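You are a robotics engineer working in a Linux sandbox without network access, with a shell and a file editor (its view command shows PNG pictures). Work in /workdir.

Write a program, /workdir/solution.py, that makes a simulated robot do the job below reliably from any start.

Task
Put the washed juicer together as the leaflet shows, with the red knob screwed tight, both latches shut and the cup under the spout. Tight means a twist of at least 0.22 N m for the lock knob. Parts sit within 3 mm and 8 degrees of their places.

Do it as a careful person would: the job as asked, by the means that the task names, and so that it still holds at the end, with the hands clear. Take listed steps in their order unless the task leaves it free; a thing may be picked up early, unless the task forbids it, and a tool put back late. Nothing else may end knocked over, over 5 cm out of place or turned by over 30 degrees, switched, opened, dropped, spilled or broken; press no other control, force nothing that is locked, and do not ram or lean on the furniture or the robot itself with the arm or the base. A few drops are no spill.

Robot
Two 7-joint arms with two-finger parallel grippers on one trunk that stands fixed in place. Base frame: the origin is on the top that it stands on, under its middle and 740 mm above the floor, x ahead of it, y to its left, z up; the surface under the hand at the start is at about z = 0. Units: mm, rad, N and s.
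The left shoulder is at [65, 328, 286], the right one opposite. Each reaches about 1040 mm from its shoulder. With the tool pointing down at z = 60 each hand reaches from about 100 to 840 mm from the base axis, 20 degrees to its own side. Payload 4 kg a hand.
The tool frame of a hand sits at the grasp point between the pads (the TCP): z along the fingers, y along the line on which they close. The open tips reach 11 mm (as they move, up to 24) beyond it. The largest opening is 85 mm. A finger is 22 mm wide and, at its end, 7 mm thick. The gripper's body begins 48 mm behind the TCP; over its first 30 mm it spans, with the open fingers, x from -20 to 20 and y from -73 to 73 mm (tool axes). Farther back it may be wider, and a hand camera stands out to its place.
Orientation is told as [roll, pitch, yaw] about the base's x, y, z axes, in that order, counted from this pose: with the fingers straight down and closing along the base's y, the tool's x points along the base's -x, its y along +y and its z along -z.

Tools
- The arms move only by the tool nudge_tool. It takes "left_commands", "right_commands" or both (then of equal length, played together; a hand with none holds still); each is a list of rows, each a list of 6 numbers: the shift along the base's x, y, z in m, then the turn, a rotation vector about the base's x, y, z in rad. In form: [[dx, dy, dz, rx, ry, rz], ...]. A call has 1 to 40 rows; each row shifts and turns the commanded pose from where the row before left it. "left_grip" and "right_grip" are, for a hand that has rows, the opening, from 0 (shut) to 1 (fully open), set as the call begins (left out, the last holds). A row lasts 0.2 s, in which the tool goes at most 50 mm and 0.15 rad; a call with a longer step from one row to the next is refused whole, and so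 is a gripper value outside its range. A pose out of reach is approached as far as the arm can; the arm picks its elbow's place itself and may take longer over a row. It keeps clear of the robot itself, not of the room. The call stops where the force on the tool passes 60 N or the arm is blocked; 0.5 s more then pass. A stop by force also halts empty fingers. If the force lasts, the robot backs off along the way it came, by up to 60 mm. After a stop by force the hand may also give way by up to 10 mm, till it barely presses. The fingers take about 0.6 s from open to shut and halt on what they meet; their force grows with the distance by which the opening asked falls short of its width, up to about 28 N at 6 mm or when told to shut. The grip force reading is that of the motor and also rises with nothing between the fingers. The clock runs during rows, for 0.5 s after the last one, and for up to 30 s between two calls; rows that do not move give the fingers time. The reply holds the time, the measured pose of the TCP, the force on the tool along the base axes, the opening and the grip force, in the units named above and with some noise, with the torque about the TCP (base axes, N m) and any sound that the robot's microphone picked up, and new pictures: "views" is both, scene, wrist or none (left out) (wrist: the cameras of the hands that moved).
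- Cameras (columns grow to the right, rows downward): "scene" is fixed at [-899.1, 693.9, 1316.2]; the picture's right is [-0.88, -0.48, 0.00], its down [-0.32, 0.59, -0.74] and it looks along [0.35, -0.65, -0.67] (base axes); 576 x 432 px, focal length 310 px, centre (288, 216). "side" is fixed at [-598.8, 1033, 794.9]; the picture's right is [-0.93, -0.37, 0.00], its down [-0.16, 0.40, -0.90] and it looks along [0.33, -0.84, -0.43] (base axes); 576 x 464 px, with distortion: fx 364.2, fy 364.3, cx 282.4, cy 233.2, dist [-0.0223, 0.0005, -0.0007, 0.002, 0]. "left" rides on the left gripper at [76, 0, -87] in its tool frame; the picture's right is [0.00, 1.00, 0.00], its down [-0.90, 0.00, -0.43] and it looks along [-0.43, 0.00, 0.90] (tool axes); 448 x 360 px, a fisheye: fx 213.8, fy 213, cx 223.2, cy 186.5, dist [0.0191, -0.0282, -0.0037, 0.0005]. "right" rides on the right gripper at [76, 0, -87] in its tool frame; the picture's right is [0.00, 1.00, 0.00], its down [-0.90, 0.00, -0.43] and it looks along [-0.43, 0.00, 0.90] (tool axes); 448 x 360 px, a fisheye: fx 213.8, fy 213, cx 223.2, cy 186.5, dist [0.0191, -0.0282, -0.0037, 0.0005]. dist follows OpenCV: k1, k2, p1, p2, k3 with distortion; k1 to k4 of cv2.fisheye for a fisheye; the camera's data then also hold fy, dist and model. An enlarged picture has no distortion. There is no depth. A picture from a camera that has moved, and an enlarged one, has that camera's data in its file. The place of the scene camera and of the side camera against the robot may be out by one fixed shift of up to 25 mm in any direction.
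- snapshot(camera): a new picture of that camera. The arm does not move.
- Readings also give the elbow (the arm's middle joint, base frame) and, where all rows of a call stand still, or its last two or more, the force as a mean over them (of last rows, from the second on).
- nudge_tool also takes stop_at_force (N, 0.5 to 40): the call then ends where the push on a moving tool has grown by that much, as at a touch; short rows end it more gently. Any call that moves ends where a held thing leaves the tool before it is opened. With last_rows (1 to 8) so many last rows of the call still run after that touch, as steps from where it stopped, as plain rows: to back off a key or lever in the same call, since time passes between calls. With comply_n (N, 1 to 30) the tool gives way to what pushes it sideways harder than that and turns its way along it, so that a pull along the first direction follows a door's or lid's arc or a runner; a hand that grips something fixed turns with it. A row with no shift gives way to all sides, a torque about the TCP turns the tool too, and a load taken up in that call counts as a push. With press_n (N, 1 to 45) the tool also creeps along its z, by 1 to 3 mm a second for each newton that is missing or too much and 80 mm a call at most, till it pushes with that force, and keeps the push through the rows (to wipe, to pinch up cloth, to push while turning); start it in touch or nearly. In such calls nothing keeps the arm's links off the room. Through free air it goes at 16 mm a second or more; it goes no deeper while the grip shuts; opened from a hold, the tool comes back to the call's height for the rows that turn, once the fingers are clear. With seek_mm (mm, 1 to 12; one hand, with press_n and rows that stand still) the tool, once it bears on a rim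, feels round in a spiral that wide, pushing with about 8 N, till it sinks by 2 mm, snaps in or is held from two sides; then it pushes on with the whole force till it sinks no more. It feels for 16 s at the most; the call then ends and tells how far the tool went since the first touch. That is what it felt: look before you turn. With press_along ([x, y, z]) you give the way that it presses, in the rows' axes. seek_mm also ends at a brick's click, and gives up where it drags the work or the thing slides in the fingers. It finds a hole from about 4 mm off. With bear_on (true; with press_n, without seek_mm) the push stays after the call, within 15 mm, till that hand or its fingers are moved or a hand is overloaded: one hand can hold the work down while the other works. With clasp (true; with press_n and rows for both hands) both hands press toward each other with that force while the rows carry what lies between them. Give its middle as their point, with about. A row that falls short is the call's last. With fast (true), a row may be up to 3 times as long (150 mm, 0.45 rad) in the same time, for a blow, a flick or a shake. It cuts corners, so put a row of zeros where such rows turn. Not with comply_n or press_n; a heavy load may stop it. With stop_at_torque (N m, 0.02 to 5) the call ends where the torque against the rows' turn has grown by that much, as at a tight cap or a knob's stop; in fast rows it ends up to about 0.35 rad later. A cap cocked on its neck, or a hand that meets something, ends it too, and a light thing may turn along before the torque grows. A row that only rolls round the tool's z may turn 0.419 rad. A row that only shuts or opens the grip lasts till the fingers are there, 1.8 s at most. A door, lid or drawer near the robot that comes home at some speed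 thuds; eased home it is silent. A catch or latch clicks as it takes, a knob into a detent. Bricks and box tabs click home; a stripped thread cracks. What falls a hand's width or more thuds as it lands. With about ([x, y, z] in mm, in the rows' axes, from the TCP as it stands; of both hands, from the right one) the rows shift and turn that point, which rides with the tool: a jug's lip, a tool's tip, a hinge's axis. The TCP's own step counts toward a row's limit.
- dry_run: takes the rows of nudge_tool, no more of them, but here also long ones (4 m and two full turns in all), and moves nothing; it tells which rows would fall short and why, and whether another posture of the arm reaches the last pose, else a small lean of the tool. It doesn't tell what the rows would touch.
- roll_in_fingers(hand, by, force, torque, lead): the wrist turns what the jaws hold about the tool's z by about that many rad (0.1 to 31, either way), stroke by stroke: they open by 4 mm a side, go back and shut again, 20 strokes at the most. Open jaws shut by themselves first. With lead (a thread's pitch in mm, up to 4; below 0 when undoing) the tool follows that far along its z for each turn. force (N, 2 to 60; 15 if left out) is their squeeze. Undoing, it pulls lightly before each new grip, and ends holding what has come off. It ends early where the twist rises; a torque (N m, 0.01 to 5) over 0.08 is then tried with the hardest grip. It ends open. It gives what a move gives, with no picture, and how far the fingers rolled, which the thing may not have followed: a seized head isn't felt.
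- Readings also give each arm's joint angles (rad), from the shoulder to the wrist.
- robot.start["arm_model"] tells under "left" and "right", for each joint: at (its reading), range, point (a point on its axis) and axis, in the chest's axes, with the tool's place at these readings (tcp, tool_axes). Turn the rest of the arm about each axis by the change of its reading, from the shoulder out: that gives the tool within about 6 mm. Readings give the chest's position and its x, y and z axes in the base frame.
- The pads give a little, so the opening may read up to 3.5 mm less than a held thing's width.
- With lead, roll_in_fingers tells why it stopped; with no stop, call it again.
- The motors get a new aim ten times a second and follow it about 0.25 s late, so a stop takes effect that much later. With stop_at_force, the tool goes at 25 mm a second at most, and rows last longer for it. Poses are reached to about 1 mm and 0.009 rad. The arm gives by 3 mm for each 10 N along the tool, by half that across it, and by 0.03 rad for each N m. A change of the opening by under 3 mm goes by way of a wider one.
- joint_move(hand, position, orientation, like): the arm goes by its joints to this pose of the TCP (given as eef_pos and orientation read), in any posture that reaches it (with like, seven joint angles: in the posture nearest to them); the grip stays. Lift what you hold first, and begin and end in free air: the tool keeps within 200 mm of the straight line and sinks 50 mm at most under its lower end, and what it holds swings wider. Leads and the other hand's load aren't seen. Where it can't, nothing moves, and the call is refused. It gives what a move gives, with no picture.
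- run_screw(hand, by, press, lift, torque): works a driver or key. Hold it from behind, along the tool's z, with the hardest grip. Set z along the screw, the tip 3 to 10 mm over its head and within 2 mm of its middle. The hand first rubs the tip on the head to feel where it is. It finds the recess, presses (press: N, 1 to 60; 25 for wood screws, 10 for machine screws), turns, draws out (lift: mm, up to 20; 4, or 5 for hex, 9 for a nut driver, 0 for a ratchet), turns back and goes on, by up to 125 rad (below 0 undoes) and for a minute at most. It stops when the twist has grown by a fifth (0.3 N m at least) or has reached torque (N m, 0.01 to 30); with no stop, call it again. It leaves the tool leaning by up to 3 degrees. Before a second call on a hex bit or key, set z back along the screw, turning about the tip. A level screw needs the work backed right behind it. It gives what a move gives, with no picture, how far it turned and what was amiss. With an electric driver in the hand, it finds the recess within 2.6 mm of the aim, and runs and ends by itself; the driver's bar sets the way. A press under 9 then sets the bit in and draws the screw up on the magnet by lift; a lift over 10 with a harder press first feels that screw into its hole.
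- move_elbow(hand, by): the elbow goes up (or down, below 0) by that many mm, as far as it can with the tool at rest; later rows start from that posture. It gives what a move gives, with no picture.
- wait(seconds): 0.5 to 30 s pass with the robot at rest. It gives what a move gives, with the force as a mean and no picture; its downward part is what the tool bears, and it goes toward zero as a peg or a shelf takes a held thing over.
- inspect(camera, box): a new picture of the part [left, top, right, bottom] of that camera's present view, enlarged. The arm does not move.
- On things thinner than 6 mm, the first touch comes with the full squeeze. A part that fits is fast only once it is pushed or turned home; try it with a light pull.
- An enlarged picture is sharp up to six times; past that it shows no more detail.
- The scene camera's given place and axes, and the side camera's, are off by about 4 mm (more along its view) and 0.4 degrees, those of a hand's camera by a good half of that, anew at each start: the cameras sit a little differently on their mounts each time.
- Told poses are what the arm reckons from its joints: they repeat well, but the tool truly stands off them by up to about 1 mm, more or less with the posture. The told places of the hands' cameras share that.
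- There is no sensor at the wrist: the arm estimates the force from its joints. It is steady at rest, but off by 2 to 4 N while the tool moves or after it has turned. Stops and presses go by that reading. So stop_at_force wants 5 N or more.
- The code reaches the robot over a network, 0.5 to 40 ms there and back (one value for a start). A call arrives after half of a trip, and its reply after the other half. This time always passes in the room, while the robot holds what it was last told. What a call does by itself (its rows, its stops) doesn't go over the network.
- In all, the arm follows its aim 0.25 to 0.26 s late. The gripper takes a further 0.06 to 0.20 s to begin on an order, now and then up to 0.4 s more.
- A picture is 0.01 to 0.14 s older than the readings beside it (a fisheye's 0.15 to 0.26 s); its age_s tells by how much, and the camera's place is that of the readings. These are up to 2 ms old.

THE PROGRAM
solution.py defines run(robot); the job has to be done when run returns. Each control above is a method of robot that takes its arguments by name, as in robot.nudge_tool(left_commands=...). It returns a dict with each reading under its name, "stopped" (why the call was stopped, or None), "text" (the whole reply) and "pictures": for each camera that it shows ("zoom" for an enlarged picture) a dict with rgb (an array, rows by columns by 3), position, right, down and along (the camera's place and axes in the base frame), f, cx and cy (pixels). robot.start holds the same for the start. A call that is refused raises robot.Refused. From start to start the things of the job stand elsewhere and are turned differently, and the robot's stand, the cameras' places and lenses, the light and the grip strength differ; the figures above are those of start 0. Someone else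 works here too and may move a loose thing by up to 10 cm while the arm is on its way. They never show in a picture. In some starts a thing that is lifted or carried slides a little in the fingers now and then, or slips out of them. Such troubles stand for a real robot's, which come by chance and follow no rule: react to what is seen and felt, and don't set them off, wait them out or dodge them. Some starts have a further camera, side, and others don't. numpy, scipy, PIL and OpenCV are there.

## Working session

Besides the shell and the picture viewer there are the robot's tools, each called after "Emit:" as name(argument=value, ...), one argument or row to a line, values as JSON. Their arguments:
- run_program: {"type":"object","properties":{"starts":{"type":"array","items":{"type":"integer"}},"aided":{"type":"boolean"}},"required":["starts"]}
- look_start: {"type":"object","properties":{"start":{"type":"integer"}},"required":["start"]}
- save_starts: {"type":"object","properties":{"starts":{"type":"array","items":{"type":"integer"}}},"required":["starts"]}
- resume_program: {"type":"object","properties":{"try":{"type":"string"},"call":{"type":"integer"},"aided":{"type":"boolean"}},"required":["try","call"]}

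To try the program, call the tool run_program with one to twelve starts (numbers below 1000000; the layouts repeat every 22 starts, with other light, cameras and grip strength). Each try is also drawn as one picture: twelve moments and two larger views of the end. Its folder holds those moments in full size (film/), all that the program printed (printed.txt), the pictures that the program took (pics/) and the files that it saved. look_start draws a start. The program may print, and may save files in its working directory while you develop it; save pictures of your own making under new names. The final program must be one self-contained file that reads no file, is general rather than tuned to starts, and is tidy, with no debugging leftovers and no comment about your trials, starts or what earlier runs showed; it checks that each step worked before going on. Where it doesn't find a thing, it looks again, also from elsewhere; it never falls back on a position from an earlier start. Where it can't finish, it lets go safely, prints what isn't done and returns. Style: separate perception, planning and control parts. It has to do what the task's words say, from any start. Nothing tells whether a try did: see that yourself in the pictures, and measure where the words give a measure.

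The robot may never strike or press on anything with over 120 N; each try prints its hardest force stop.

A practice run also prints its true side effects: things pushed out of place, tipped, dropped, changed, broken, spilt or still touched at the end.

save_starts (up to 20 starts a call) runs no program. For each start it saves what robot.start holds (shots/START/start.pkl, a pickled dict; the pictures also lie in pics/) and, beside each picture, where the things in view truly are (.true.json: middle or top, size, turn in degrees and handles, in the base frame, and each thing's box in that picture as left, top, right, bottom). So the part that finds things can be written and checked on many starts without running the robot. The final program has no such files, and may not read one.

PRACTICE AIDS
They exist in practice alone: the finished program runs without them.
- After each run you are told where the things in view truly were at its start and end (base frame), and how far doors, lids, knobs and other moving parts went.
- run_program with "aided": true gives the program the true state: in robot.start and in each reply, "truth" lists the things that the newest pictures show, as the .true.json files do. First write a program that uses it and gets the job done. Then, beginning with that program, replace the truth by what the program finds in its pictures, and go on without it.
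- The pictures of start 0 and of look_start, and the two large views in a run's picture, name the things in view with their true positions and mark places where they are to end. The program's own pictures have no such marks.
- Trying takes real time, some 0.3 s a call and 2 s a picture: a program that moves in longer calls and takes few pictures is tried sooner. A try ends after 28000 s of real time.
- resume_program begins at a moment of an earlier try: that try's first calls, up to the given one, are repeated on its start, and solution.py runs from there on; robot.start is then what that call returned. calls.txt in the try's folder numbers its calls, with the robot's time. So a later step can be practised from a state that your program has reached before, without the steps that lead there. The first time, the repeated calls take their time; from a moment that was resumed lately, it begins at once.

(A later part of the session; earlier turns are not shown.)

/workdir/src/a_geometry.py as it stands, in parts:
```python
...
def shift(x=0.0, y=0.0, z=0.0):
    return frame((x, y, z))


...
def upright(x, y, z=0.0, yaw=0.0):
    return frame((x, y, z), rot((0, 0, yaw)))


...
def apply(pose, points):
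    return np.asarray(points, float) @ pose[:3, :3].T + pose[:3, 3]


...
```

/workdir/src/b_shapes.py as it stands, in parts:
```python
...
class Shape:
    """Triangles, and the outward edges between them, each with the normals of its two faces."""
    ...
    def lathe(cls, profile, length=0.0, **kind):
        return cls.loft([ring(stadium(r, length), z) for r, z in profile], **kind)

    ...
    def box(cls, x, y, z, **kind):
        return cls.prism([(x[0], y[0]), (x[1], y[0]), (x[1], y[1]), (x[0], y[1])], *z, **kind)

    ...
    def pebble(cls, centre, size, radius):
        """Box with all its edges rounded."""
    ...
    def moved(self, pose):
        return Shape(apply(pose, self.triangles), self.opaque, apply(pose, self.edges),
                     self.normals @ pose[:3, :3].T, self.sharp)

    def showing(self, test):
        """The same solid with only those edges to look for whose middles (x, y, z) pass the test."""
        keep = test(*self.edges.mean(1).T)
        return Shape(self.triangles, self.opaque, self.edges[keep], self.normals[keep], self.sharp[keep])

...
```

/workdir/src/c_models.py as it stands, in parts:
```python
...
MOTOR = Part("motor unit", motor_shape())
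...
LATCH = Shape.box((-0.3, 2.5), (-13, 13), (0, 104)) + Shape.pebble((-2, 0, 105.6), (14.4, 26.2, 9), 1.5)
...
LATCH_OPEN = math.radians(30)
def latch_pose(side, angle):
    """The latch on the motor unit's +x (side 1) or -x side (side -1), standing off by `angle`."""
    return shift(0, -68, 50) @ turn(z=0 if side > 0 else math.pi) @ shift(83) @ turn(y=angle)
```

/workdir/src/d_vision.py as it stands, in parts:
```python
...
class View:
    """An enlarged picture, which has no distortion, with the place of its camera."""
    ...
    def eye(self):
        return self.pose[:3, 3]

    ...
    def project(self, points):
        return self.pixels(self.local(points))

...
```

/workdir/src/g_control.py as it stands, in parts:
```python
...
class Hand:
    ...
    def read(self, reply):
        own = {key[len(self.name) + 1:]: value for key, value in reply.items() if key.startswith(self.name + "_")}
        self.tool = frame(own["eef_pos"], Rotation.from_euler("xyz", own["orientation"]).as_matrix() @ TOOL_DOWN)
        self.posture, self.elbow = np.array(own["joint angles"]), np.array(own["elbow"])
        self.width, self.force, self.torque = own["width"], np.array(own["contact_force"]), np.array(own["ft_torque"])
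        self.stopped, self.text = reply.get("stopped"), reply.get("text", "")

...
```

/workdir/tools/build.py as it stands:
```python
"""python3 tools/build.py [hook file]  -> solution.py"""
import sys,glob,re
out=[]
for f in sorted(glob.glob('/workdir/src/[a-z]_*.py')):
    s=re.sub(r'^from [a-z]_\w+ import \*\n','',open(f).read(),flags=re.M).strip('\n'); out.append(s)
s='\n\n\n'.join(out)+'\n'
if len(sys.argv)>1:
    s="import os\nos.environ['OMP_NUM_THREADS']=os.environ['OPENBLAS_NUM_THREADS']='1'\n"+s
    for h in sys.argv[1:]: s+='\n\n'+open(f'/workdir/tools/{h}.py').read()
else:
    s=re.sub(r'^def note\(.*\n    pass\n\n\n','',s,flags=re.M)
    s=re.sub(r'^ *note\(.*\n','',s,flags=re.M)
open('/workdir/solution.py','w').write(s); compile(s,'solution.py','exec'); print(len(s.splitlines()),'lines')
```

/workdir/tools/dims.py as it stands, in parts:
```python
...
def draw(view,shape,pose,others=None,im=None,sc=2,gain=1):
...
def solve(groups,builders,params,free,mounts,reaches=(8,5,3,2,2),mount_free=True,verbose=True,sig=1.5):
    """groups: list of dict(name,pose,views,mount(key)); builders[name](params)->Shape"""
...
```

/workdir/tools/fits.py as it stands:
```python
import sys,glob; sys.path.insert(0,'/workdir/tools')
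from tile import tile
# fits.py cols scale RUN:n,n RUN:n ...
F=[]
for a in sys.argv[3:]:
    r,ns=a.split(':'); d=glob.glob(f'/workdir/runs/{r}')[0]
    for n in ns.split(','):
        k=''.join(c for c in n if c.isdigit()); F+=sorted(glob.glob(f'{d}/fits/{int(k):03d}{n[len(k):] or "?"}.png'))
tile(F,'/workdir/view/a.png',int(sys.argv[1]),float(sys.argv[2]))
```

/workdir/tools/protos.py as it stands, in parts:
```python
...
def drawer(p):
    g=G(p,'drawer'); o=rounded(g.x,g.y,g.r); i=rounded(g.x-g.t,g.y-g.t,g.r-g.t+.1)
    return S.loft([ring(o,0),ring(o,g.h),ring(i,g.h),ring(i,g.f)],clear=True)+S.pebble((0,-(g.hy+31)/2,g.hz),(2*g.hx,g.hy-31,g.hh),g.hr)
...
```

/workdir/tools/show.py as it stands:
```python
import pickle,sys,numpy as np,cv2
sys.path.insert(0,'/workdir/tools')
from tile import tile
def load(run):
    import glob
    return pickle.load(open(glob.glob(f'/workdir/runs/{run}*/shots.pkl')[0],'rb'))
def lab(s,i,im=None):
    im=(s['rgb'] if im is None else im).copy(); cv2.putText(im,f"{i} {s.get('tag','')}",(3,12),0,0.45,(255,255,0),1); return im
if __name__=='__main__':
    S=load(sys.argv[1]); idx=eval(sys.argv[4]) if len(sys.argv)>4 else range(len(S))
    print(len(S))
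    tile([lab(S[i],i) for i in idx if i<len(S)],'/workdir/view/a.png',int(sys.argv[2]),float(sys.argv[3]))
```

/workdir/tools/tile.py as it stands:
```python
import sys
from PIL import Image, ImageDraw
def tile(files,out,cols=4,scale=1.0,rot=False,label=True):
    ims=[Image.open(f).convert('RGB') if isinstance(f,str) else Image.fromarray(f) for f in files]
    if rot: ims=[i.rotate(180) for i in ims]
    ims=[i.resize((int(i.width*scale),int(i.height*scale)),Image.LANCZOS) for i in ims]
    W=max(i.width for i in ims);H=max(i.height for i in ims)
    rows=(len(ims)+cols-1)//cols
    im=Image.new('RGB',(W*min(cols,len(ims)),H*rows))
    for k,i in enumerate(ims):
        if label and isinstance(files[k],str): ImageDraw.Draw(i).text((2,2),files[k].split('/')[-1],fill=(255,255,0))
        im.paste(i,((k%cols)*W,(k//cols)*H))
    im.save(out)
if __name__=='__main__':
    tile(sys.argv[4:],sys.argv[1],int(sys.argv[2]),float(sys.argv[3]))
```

View /workdir/view/a.png

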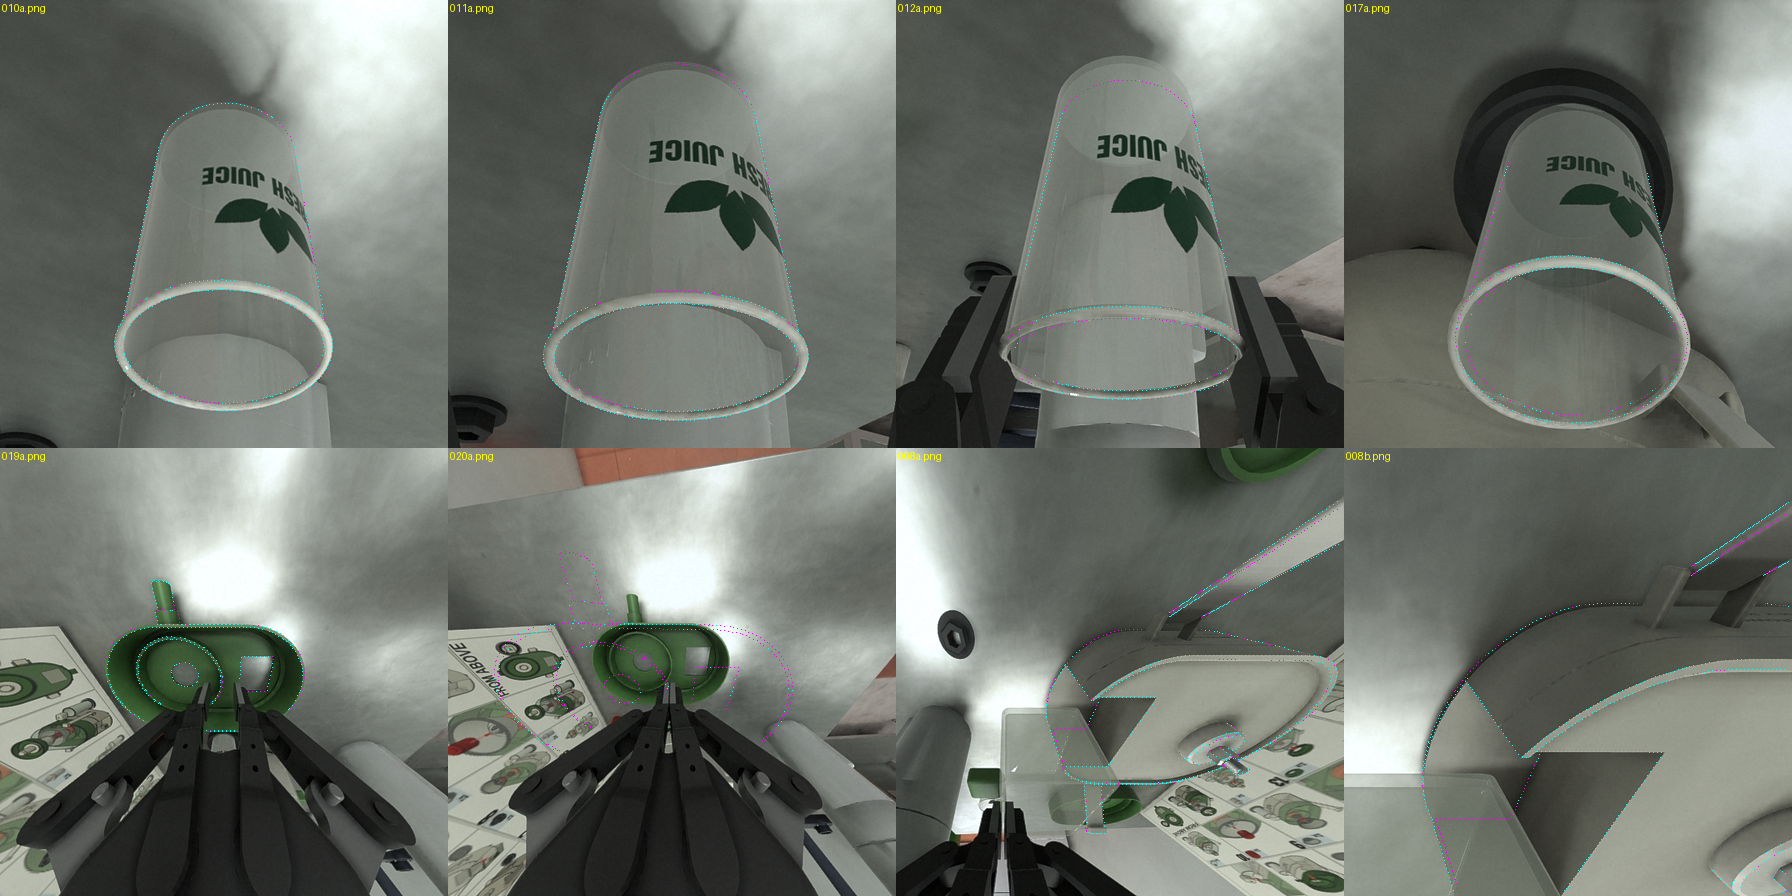

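```bash
cd /workdir
cat tools/dims.py; cat tools/d5.py | head -30
```

```text
"""offline: fit model dimensions + poses + mount to saved close-ups"""
import sys; sys.path.insert(0,'/workdir/tools'); sys.path.insert(0,'/workdir/src')
from d_vision import *
from show import load
from tile import tile
def draw(view,shape,pose,others=None,im=None,sc=2,gain=1):
    if im is None:
        im=cv2.resize(view.rgb,None,fx=sc,fy=sc,interpolation=cv2.INTER_CUBIC)
        if gain!=1: im=(255*(im/255.)**(1/gain)).astype(np.uint8)
    t=Trace(view,shape,pose,others,step=3.5)
    if len(t):
        _,px,_=t.drawn(pose); ok=t.support(pose)
        for p,o in zip((px+.5)*sc-.5,ok): cv2.circle(im,(int(round(p[0]*16)),int(round(p[1]*16))),13,(0,255,255) if o>.3 else (255,0,255),-1,cv2.LINE_AA,4)
    return im
def solve(groups,builders,params,free,mounts,reaches=(8,5,3,2,2),mount_free=True,verbose=True,sig=1.5):
    """groups: list of dict(name,pose,views,mount(key)); builders[name](params)->Shape"""
    p0=dict(params); keys=list(mounts); nv=sum(len(g['views']) for g in groups)
    nP=len(free); N=nP+6*len(groups)+6*len(keys)+6*nv
    sp=np.r_[[sig]*nP,[3,3,.02,1e-4,1e-4,.2]*len(groups),([2.2,2.2,2.2,.004,.004,.004] if mount_free else [1e-4]*3+[1e-6]*3)*len(keys),[.35,.35,.35,.0008,.0008,.0008]*nv]
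    x=np.zeros(N); G0=[g['pose'].copy() for g in groups]; M0={k:mounts[k].copy() for k in keys}
    for reach in reaches:
        names={g['name'] for g in groups}; sh={n:builders[n](params) for n in names}; dsh={}
        for j,k in enumerate(free):
            n=k.split('.')[0]; q=dict(params); q[k]+=0.01; s=builders[n](q)
            if s.edges.shape==sh[n].edges.shape: dsh[j]=(n,(s.edges-sh[n].edges)/0.01)
        for it in range(2):
            A=[];b=[];w=[]; vi=0
            if it: sh={n:builders[n](params) for n in names}
            for gi,g in enumerate(groups):
                for v in g['views']:
                    o=nP+6*len(groups)+6*len(keys)+6*vi; vi+=1
                    v.mount=mounts[g['mount']]@twist(x[o:o+6])
                    t=Trace(v,sh[g['name']],g['pose'],g.get('others'))
                    if not len(t): continue
                    local,normal,off,plain=t.measure(g['pose'],reach); d=local[:,2:]
                    pull=v.f/d*np.hstack([normal,-(normal*local[:,:2]/d).sum(1,keepdims=True)]); own=pull@(inverse(v.pose)@g['pose'])[:3,:3]
                    R=np.zeros((len(t),N)); R[:,nP+6*gi:nP+6*gi+6]=np.hstack([own,np.cross(t.points,own)])
                    c=np.hstack([-pull,-np.cross(local,pull)]); m=nP+6*len(groups)+6*keys.index(g['mount']); R[:,m:m+6]=c; R[:,o:o+6]=c
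                    for j,(n,de) in dsh.items():
                        if n==g['name'] and de.shape==sh[n].edges.shape: R[:,j]=((de[t.edge,0]*(1-t.share[:,None])+de[t.edge,1]*t.share[:,None])*own).sum(1)
                    A.append(R*sp); b.append(off); w.append(plain)
            A=np.vstack(A);b=np.concatenate(b);w=np.concatenate(w); c=np.zeros(N)
            for width in(reach,reach*.6,reach*.4):
                W=w/(1+((b-A@c)/width)**2)**2*.3; H=(A.T*W)@A+np.eye(N); c=np.linalg.solve(H,(A.T*W)@b-x/sp)
            x+=c*sp
            for j,k in enumerate(free): params[k]=p0[k]+x[j]
            for gi,g in enumerate(groups): g['pose']=G0[gi]@twist(x[nP+6*gi:nP+6*gi+6])
            for i,k in enumerate(keys): m=nP+6*len(groups)+6*i; mounts[k]=M0[k]@twist(x[m:m+6])
    sd=np.sqrt(np.diag(np.linalg.inv(H)))*sp
    if verbose:
        print('; '.join(f'{k} {params[k]:.2f}({sd[j]:.2f})' for j,k in enumerate(free)))
        for k in keys: print(k,np.round(mounts[k][:3,3],2),np.round(np.degrees(rotvec(mounts[k][:3,:3])),2))
    return params
from protos import *
P.update(pickle.load(open('/tmp/P4.pkl','rb'))); _,m0,_=pickle.load(open('/tmp/gs2.pkl','rb'))
D('cover',cr=29,tr=26.6,ti=23.8,bz=29,dr=22,L=80,l0=-80,l1=-56)
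runs=['007_start21','008_start14','009_start6','009_start8']
def M(t,r): return frame(t,rot(np.radians(r)))
mounts={'007_start21':M([3.08,-2.07,-3.25],[.1,.06,.05]),'008_start14':M([2.29,-2.55,-1.88],[-.2,.33,-.02]),'009_start6':M([-.37,-2.48,-1.64],[-.23,.02,-.06]),'009_start8':M([-1.22,-1.01,4.33],[-.19,.2,.16])}
gs=[g for g in groups(runs) if g['name']=='cover']
solve(gs,B,P,[],mounts,reaches=(14,10,8),mount_free=False)
free=['cover.'+k for k in 'r L cr cz tr ti bz lx l0 l1 lz0 lz1 li dr dz z1 z0 r0'.split()]
solve(gs,B,P,free,mounts,reaches=(8,6,4,3,2),mount_free=False)
ims=[draw(v,B[g['name']](P),g['pose'],sc=1) for g in gs[1:3] for v in g['views'][:3]]
runs=['009_start3','009_start9','009_start12','007_start21']
gs=[g for g in groups(runs) if g['name']=='bowl']; mounts={r:np.eye(4) for r in runs}; mounts['007_start21']=m0['007']
D('bowl',sz=20,sr=8,sR=10.6,r0=68.7,z1=5)
solve(gs,B,P,[],mounts,reaches=(20,12,8))
free=['bowl.'+k for k in 'z1 r0 sz sr sR s1 s2 lr lz'.split()]
solve(gs,B,P,free,mounts,reaches=(12,8,6,4,3,2))
ims+=[draw(g['views'][i],bowl(P),g['pose'],sc=1,gain=1.5) for g in gs[:2] for i in (1,3,4)]
tile(ims,'/workdir/view/a.png',4,1)
pickle.dump(P,open('/tmp/P5.pkl','wb'))
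```

```bash
cd /workdir; sed -n 1,12p tools/protos.py | cut -c1-220; grep -n "def groups" -A14 tools/protos.py | cut -c1-220; grep -n "def motor" -A16 tools/protos.py | cut -c1-250;  grep -n "def latch" -A6 tools/protos.py | cut -c1-250; python3 - <<'E'
import pickle
for r in ('007_start21','009_start7','009_start13','009_start18'):
    S=pickle.load(open(f'/workdir/runs/{r}/shots.pkl','rb'))
    print(r,[(i,s.get('tag')) for i,s in enumerate(S) if any(k in str(s.get('tag')) for k in('motor','cup','latch'))])
E
```

```text
from dims import *
import pickle
S=Shape
P={}
def D(name,**k): P.update({f'{name}.{a}':float(b) for a,b in k.items()})
def G(p,name):
    class O: pass
    o=O(); o.__dict__={k.split('.')[1]:v for k,v in p.items() if k.startswith(name+'.')}; return o
def c_outline(r,L,bx):
    a0=math.acos(bx/r); low=polar(r,np.linspace(-a0,0,9))[:,:2]-(0,L); top=polar(r,np.linspace(0,math.pi,25))[:,:2]
    return np.vstack([low,top,low[::-1]*(-1,1)])
D('motor',r=72,L=80,deck=94,rim=98,ri=69.5,bx=42,by=-80,floor=10,bot=4,br=21,bz=113,bc=1.5,cx=114,cr=30,cri=26,cz=8,tz=144,tr=4,hz=130,af=12,hc=1,lx=83,ly=-70,lw=14,lt=2.5,lh=106,k0=-10,k1=6,kz0=100,kz1=110,kw=16)
72:def groups(runs):
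73-    out=[]
74-    for run in runs:
75-        sh=pickle.load(open(f'/workdir/runs/{run}/shots.pkl','rb'))
76-        for n,(k,off) in NAMES.items():
77-            ss=[s for s in sh if s.get('tag','').startswith(n)]
78-            if not ss or (k=='dish' and run.startswith('007')): continue
79-            t=ss[0]['truth'][n]; out.append(dict(name=k,pose=upright(*t['centre'][:2],0,math.radians(t['yaw']))@shift(*off),views=[View(s) for s in ss],mount=run))
80-    return out
13:def motor(p):
14-    g=G(p,'motor'); o=c_outline(g.r,g.L,g.bx)
15-    s=S.prism(np.vstack([o,[(-g.bx,g.by),(g.bx,g.by)]])*(1-.01/72),g.bot+1,g.deck)
16-    s+=S.prism(np.vstack([o,c_outline(g.ri,g.L,g.bx)[::-1]]),g.bot,g.rim)
17-    s+=S.lathe([(g.r-.02,g.bot+.1),(g.r-.02,g.floor)],g.L)
18-    s+=S.lathe([(g.br,g.deck-5),(g.br,g.bz-g.bc),(g.br-g.bc,g.bz)])+S.lathe([(g.tr,g.bz-5),(g.tr,g.tz)])
19-    s+=S.loft([ring(hexagon(g.af),g.bz-3),ring(hexagon(g.af),g.hz-g.hc*1.5),ring(hexagon(g.af-2*g.hc),g.hz)]).moved(turn(z=math.pi/6))
20-    la=S.box((-g.lt,g.lt),(-g.lw,g.lw),(0,g.kz0+3))+S.pebble(((g.k0+g.k1)/2,0,(g.kz0+g.kz1)/2),(g.k1-g.k0,2*g.kw,g.kz1-g.kz0),1.5)
21-    for a in (0,math.pi): s+=la.moved(shift(0,g.ly,50)@turn(z=a)@shift(g.lx)@turn(y=math.pi/6))
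22-    s+=S.lathe([(g.cr,0),(g.cr,g.cz),(g.cri,g.cz),(g.cri,3)]).moved(shift(g.cx))
23-    return s
24-D('bowl',r=71.5,L=80,h=45,ri=68.5,z1=5,r0=68.5,lr=65,lz=8,fz=3,rr=56,rri=53,rz=22,hr=20.5,wx=30,w0=-130,w1=-84,sz=14,sr=7.5,sR=10.5,s1=84,s2=108,st=0)
25-def bowl(p):
26-    g=G(p,'bowl')
27-    s=S.lathe([(g.r0,0),(g.r0,g.z1-1),(g.r,g.z1),(g.r,g.h),(g.ri,g.h),(g.ri,g.lz),(g.lr,g.lz),(g.lr,0)],g.L,hollow=True)
28-    s+=S.lathe([(g.rr,0.1),(g.rr,g.rz),(g.rri,g.rz),(g.rri,g.fz),(g.hr,g.fz),(g.hr,0.1)],hollow=True)
29-    rect=lambda d:np.array([(-g.wx-d,g.w0-d),(g.wx+d,g.w0-d),(g.wx+d,g.w1+d),(-g.wx-d,g.w1+d)])
007_start21 [(0, 'juicer motor unit 88 180'), (1, 'juicer motor unit 55 180'), (2, 'juicer motor unit 30 200'), (3, 'juicer motor unit 30 100'), (12, 'tasting cup 88 60'), (13, 'tasting cup 55 60'), (14, 'tasting cup 30 200')]
009_start7 [(18, 'juicer motor unit 80 180'), (19, 'juicer motor unit 55 180'), (20, 'juicer motor unit 55 100'), (21, 'juicer motor unit 25 260'), (22, 'juicer motor unit 25 100'), (23, 'juicer motor unit 70 60'), (24, 'juicer motor unit 35 100'), (25, 'juicer motor unit 35 340'), (26, 'juicer motor unit 60 0'), (27, 'juicer motor unit 45 280'), (28, 'juicer motor unit 25 260'), (29, 'juicer motor unit 25 120')]
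009_start13 [(18, 'juicer motor unit 80 260'), (19, 'juicer motor unit 55 260'), (20, 'juicer motor unit 55 180'), (21, 'juicer motor unit 25 100'), (22, 'juicer motor unit 25 260'), (23, 'juicer motor unit 70 180'), (24, 'juicer motor unit 35 160'), (25, 'juicer motor unit 35 240'), (26, 'juicer motor unit 60 240'), (27, 'juicer motor unit 45 240'), (28, 'juicer motor unit 25 280')]
009_start18 [(18, 'juicer motor unit 80 240'), (19, 'juicer motor unit 55 240'), (20, 'juicer motor unit 55 160'), (21, 'juicer motor unit 25 140'), (22, 'juicer motor unit 70 60'), (23, 'juicer motor unit 35 280'), (24, 'juicer motor unit 35 20'), (25, 'juicer motor unit 60 40'), (26, 'juicer motor unit 30 280'), (27, 'juicer motor unit 45 280'), (28, 'juicer motor unit 25 260'), (29, 'juicer motor unit 25 80')]
```

```bash
cd /workdir/tools; cat > d7.py <<'E'
from dims import *
import pickle
def motor(): return MOTOR.shape+LATCH.moved(latch_pose(1,LATCH_OPEN))+LATCH.moved(latch_pose(-1,LATCH_OPEN))
ims=[]; G=[]
for run in ('007_start21','009_start7','009_start13','009_start18'):
    sh=pickle.load(open(f'/workdir/runs/{run}/shots.pkl','rb')); ss=[s for s in sh if str(s.get('tag','')).startswith('juicer motor')]
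    t=ss[0]['truth']['juicer motor unit']
    G.append(dict(name='motor',pose=upright(*t['centre'][:2],0,math.radians(t['yaw']))@shift(-28,36.5),views=[View(s) for s in ss],mount=run))
mounts={g['mount']:np.eye(4) for g in G}
solve(G,{'motor':lambda p:motor()},{},[],mounts,reaches=(20,12,8,5,3,2))
pickle.dump((G,mounts),open('/tmp/G7.pkl','wb'))
for g,idx in zip(G,((2,3),(3,4,6,7),(3,4,6),(3,5,6))):
    ims+=[draw(g['views'][i],motor(),g['pose'],sc=1,gain=1.6) for i in idx]
tile(ims,'/workdir/view/a.png',4,1)
E
OMP_NUM_THREADS=1 python3 d7.py
```

```text
007_start21 [ 2.69 -1.05 -2.18] [0.29 0.05 0.07]
009_start7 [ 3.06 -1.79  0.71] [-0.13  0.06 -0.04]
009_start13 [ 2.05  1.78 -1.38] [-0.02 -0.01  0.09]
009_start18 [1.49 0.44 7.66] [-0.07 -0.01 -0.12]
```

View /workdir/view/a.png

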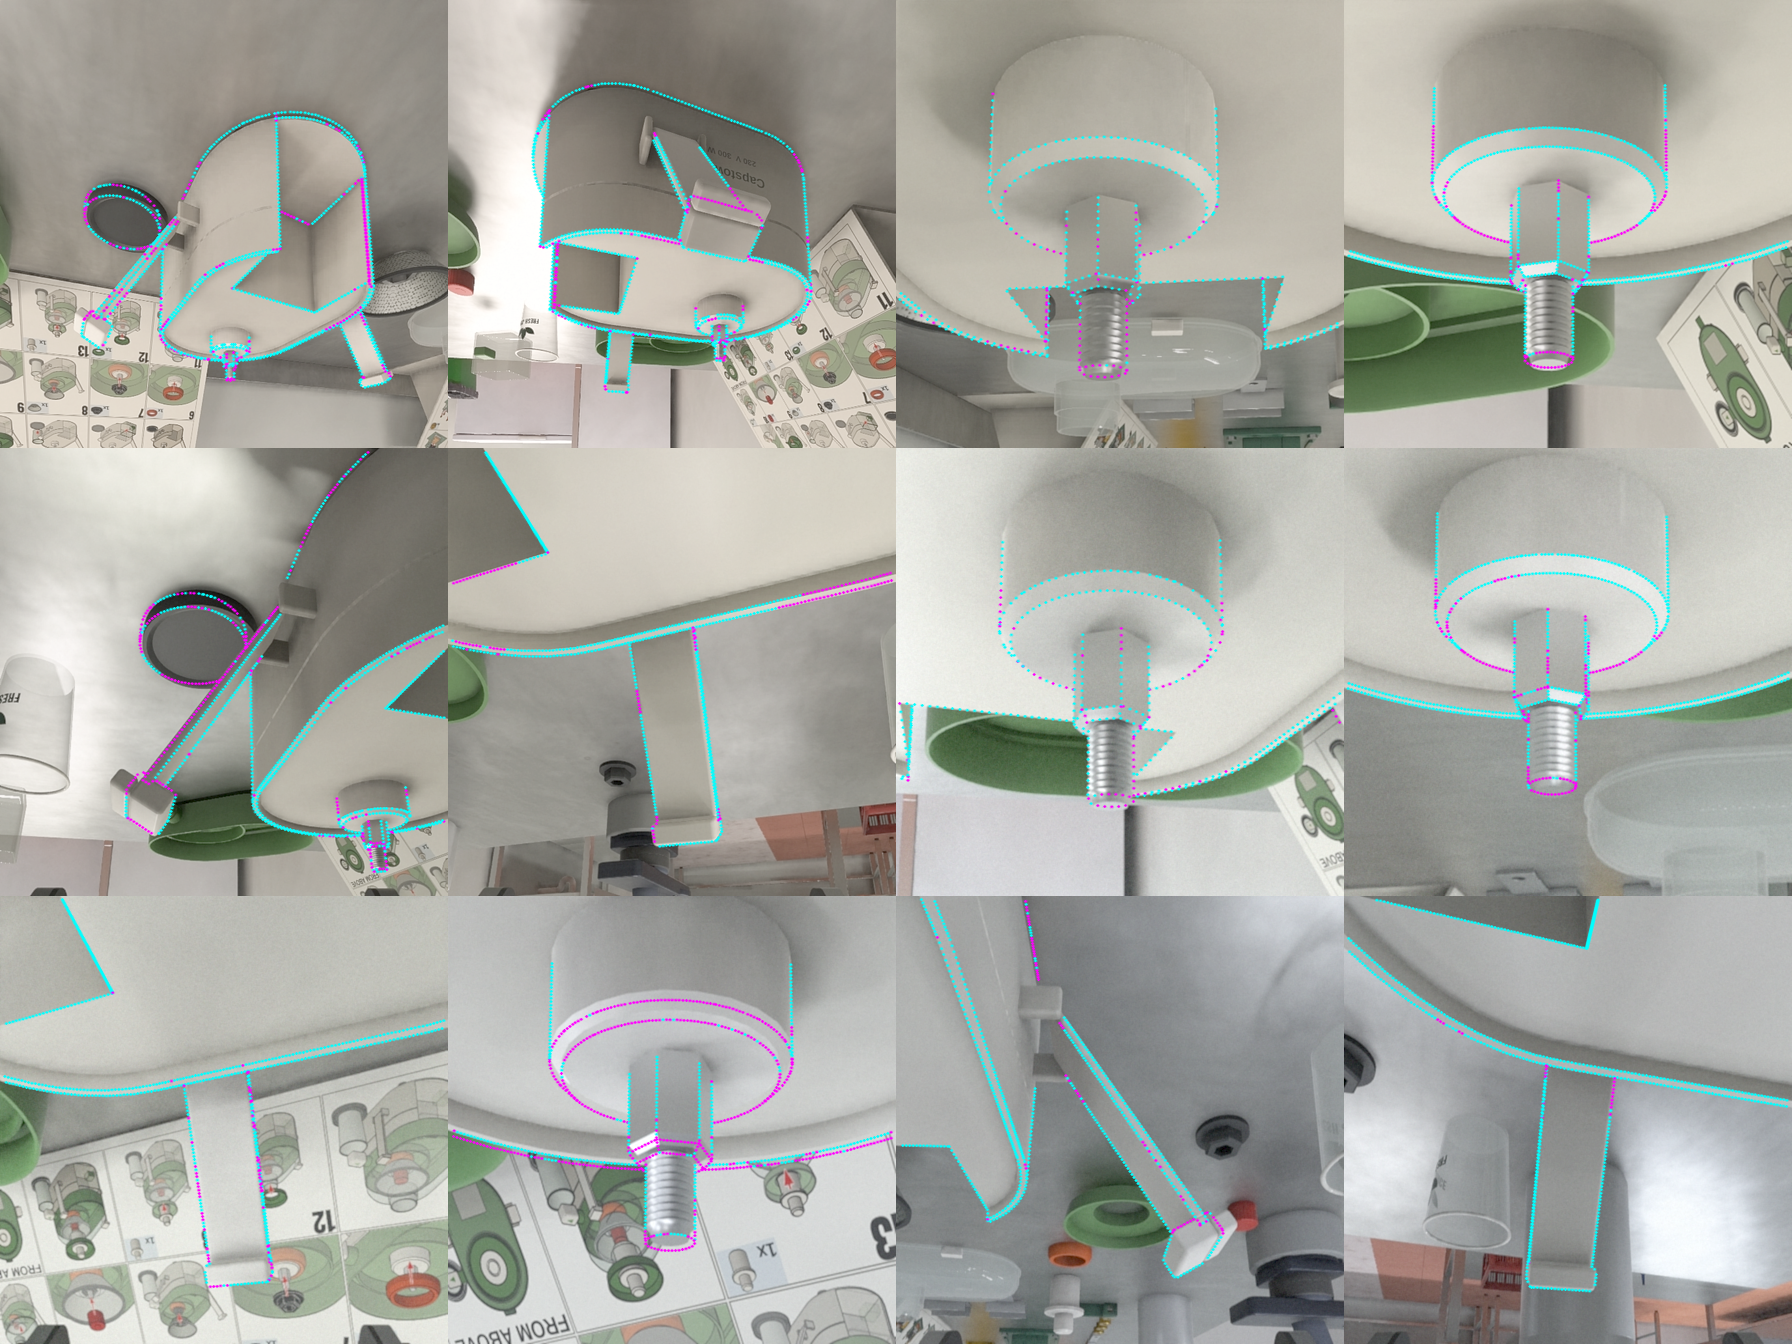

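```bash
cd /workdir/tools; cat > d8.py <<'E'
from dims import *
import pickle
G,mounts=pickle.load(open('/tmp/G7.pkl','rb'))
base=MOTOR.shape.showing(lambda x,y,z:(x<75)&(z<131))
n=len(Shape.lathe([(32.7,0),(32.7,10)]).triangles); keep=~((base.triangles[...,0].min(1)>78)&(base.triangles[...,2].max(1)<11)); base.triangles=base.triangles[keep]; base.opaque=base.opaque[keep]
P={'motor.'+k:float(v) for k,v in dict(cx=114,cr=33,cri=28,cz=11,cf=8,a0=-1.5,a1=2.5,w=13,k0=-9.2,k1=12,kz0=101,kz1=110,kw=13.1,st=142.5,sr=4).items()}
def motor(p):
    g=type('O',(),{k[6:]:v for k,v in p.items()})
    la=Shape.box((g.a0,g.a1),(-g.w,g.w),(0,104))+Shape.pebble(((g.k0+g.k1)/2,0,(g.kz0+g.kz1)/2),(g.k1-g.k0,2*g.kw,g.kz1-g.kz0),1.5)
    return base+la.moved(latch_pose(1,LATCH_OPEN))+la.moved(latch_pose(-1,LATCH_OPEN))+Shape.lathe([(g.cr,0),(g.cr,g.cz),(g.cri,g.cz),(g.cri,g.cf)]).moved(shift(g.cx))+Shape.lathe([(g.sr,125),(g.sr,g.st-1),(g.sr-1,g.st)])
solve(G,{'motor':motor},P,list(P),mounts,reaches=(12,8,5,3,2),sig=2)
ims=[]
for g,idx in zip(G,((0,3),(1,2,6),(5,6),(1,4,5,6,9))):
  for i in idx:
    v=g['views'][i]; im=draw(v,motor(P),g['pose'],sc=3,gain=1.8)
    for pt in ((114,0,5),(137,-68,141),(-137,-68,141)):
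        u=v.project(apply(g['pose'],pt))*3
        if (u>60).all() and (u<1280).all(): ims.append(cv2.getRectSubPix(im,(330,330),tuple(map(float,u))))
tile(ims[:20],'/workdir/view/a.png',5,1)
E
OMP_NUM_THREADS=1 python3 d8.py
```

```text
motor.cx 114.00(0.08); motor.cr 33.03(0.07); motor.cri 28.22(0.08); motor.cz 11.17(0.11); motor.cf 8.00(2.00); motor.a0 -1.10(0.08); motor.a1 2.70(0.06); motor.w 12.88(0.04); motor.k0 -8.97(0.10); motor.k1 10.95(0.16); motor.kz0 101.20(0.13); motor.kz1 110.16(0.09); motor.kw 13.02(0.08); motor.st 142.37(0.06); motor.sr 3.90(0.03)
007_start21 [ 2.81 -1.14 -2.28] [0.28 0.06 0.02]
009_start7 [ 2.92 -1.79  0.68] [-0.13  0.09 -0.01]
009_start13 [ 2.05  1.8  -1.48] [-0.01 -0.    0.09]
009_start18 [1.41 0.77 7.79] [ 0.01  0.02 -0.13]
```

View /workdir/view/a.png

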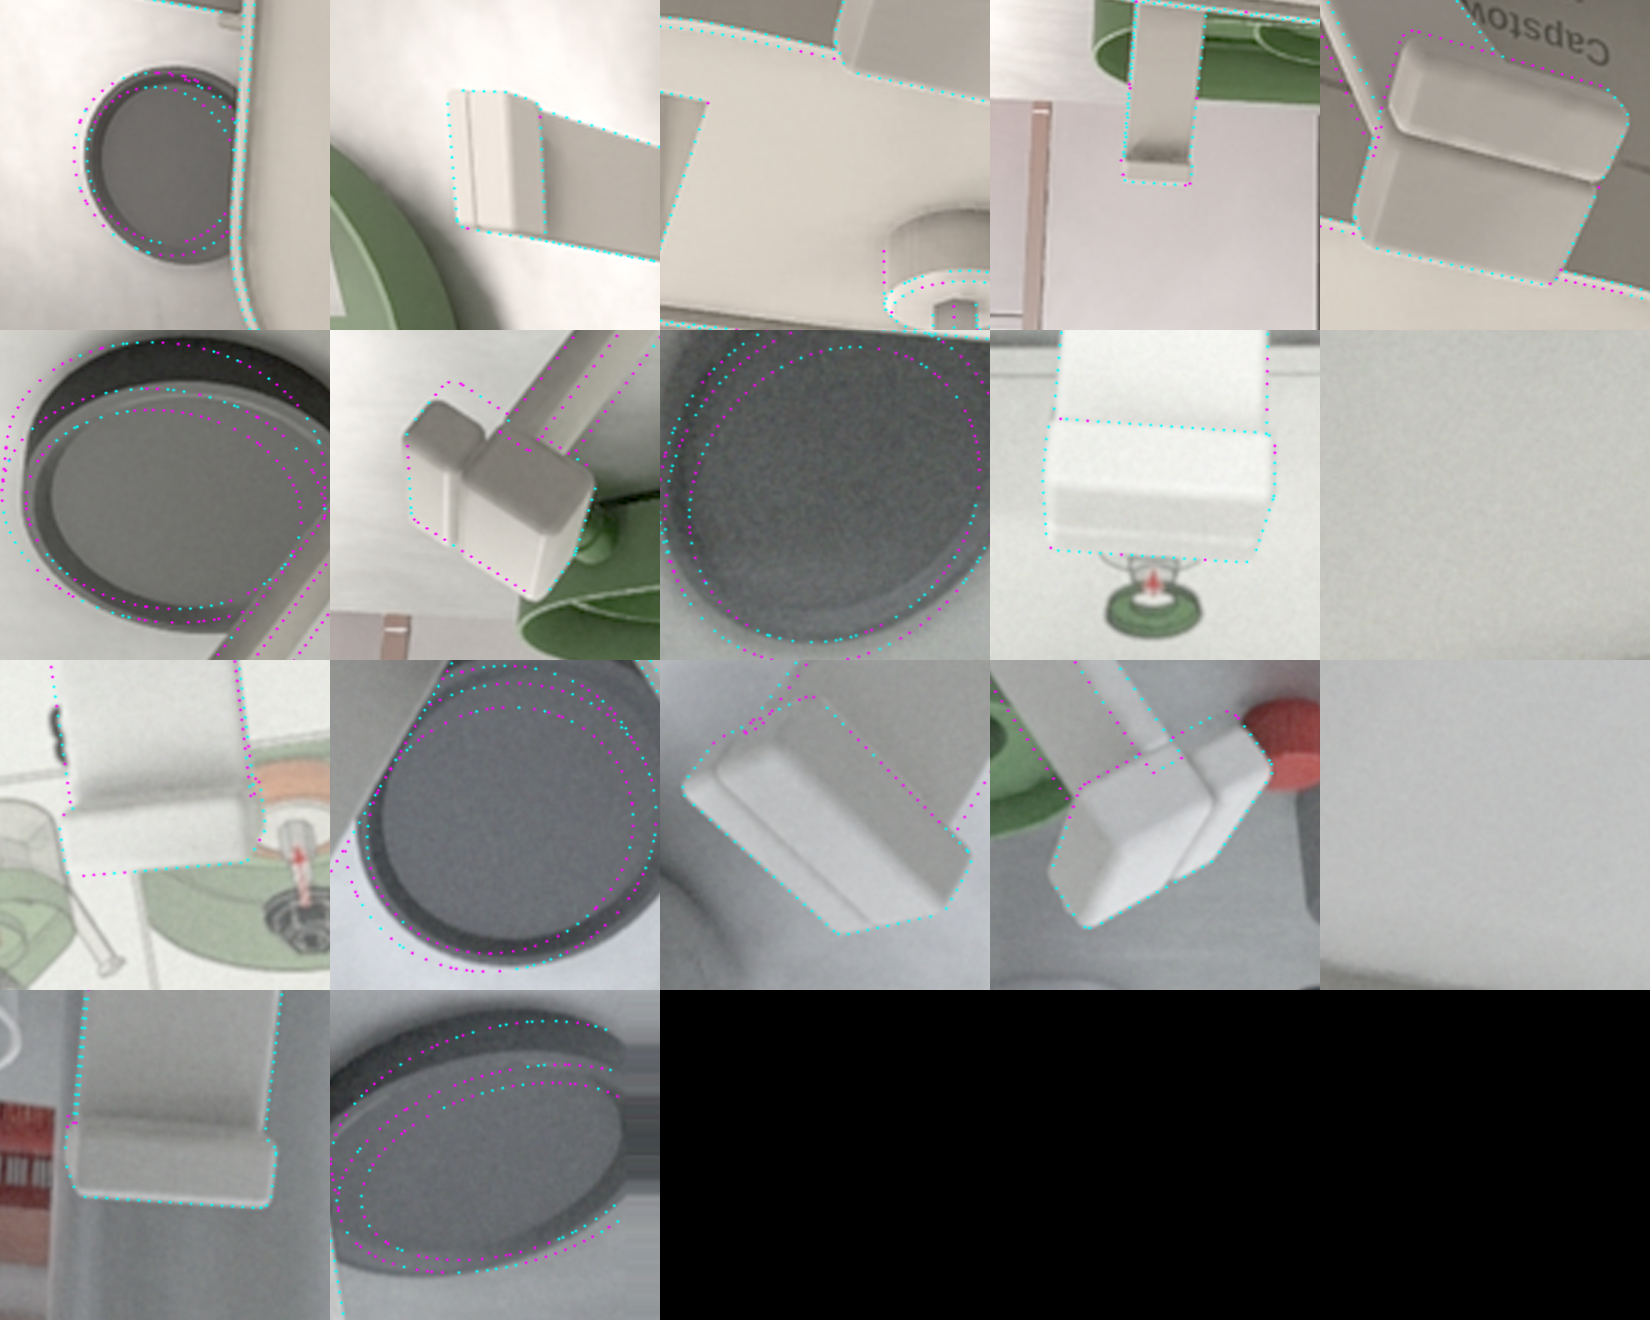

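```bash
cd /workdir/tools; python3 - <<'E'
s=open('d8.py').read()
s=s.replace("cx=114,cr=33,cri=28,cz=11,cf=8,","cx=111,cy=0,cr=34,cri=31,cz=12,cf=8,t1=11,tz0=104,tz1=110,").replace("k1=12","k1=4").replace("shift(g.cx)","shift(g.cx,g.cy)")
s=s.replace("g.kz1-g.kz0),1.5)\n","g.kz1-g.kz0),1.5)+Shape.pebble(((3+g.t1)/2,0,(g.tz0+g.tz1)/2),(g.t1-3,2*g.kw,g.tz1-g.tz0),1.5)\n")
s=s.replace("reaches=(12,8,5,3,2),sig=2","reaches=(20,14,12,8,5,3,2),sig=3")
open('d8.py','w').write(s)
E
OMP_NUM_THREADS=1 python3 d8.py | head -1
```

```text
motor.cx 106.99(0.05); motor.cy -0.10(0.06); motor.cr 35.96(0.04); motor.cri 35.93(0.04); motor.cz 10.84(0.06); motor.cf 8.00(3.00); motor.t1 11.08(0.14); motor.tz0 103.34(0.43); motor.tz1 110.09(0.13); motor.a0 -0.27(0.05); motor.a1 3.31(0.05); motor.w 12.63(0.03); motor.k0 -9.24(0.09); motor.k1 10.75(0.14); motor.kz0 101.28(0.10); motor.kz1 110.21(0.09); motor.kw 13.04(0.07); motor.st 143.89(0.03); motor.sr 3.92(0.02)
```

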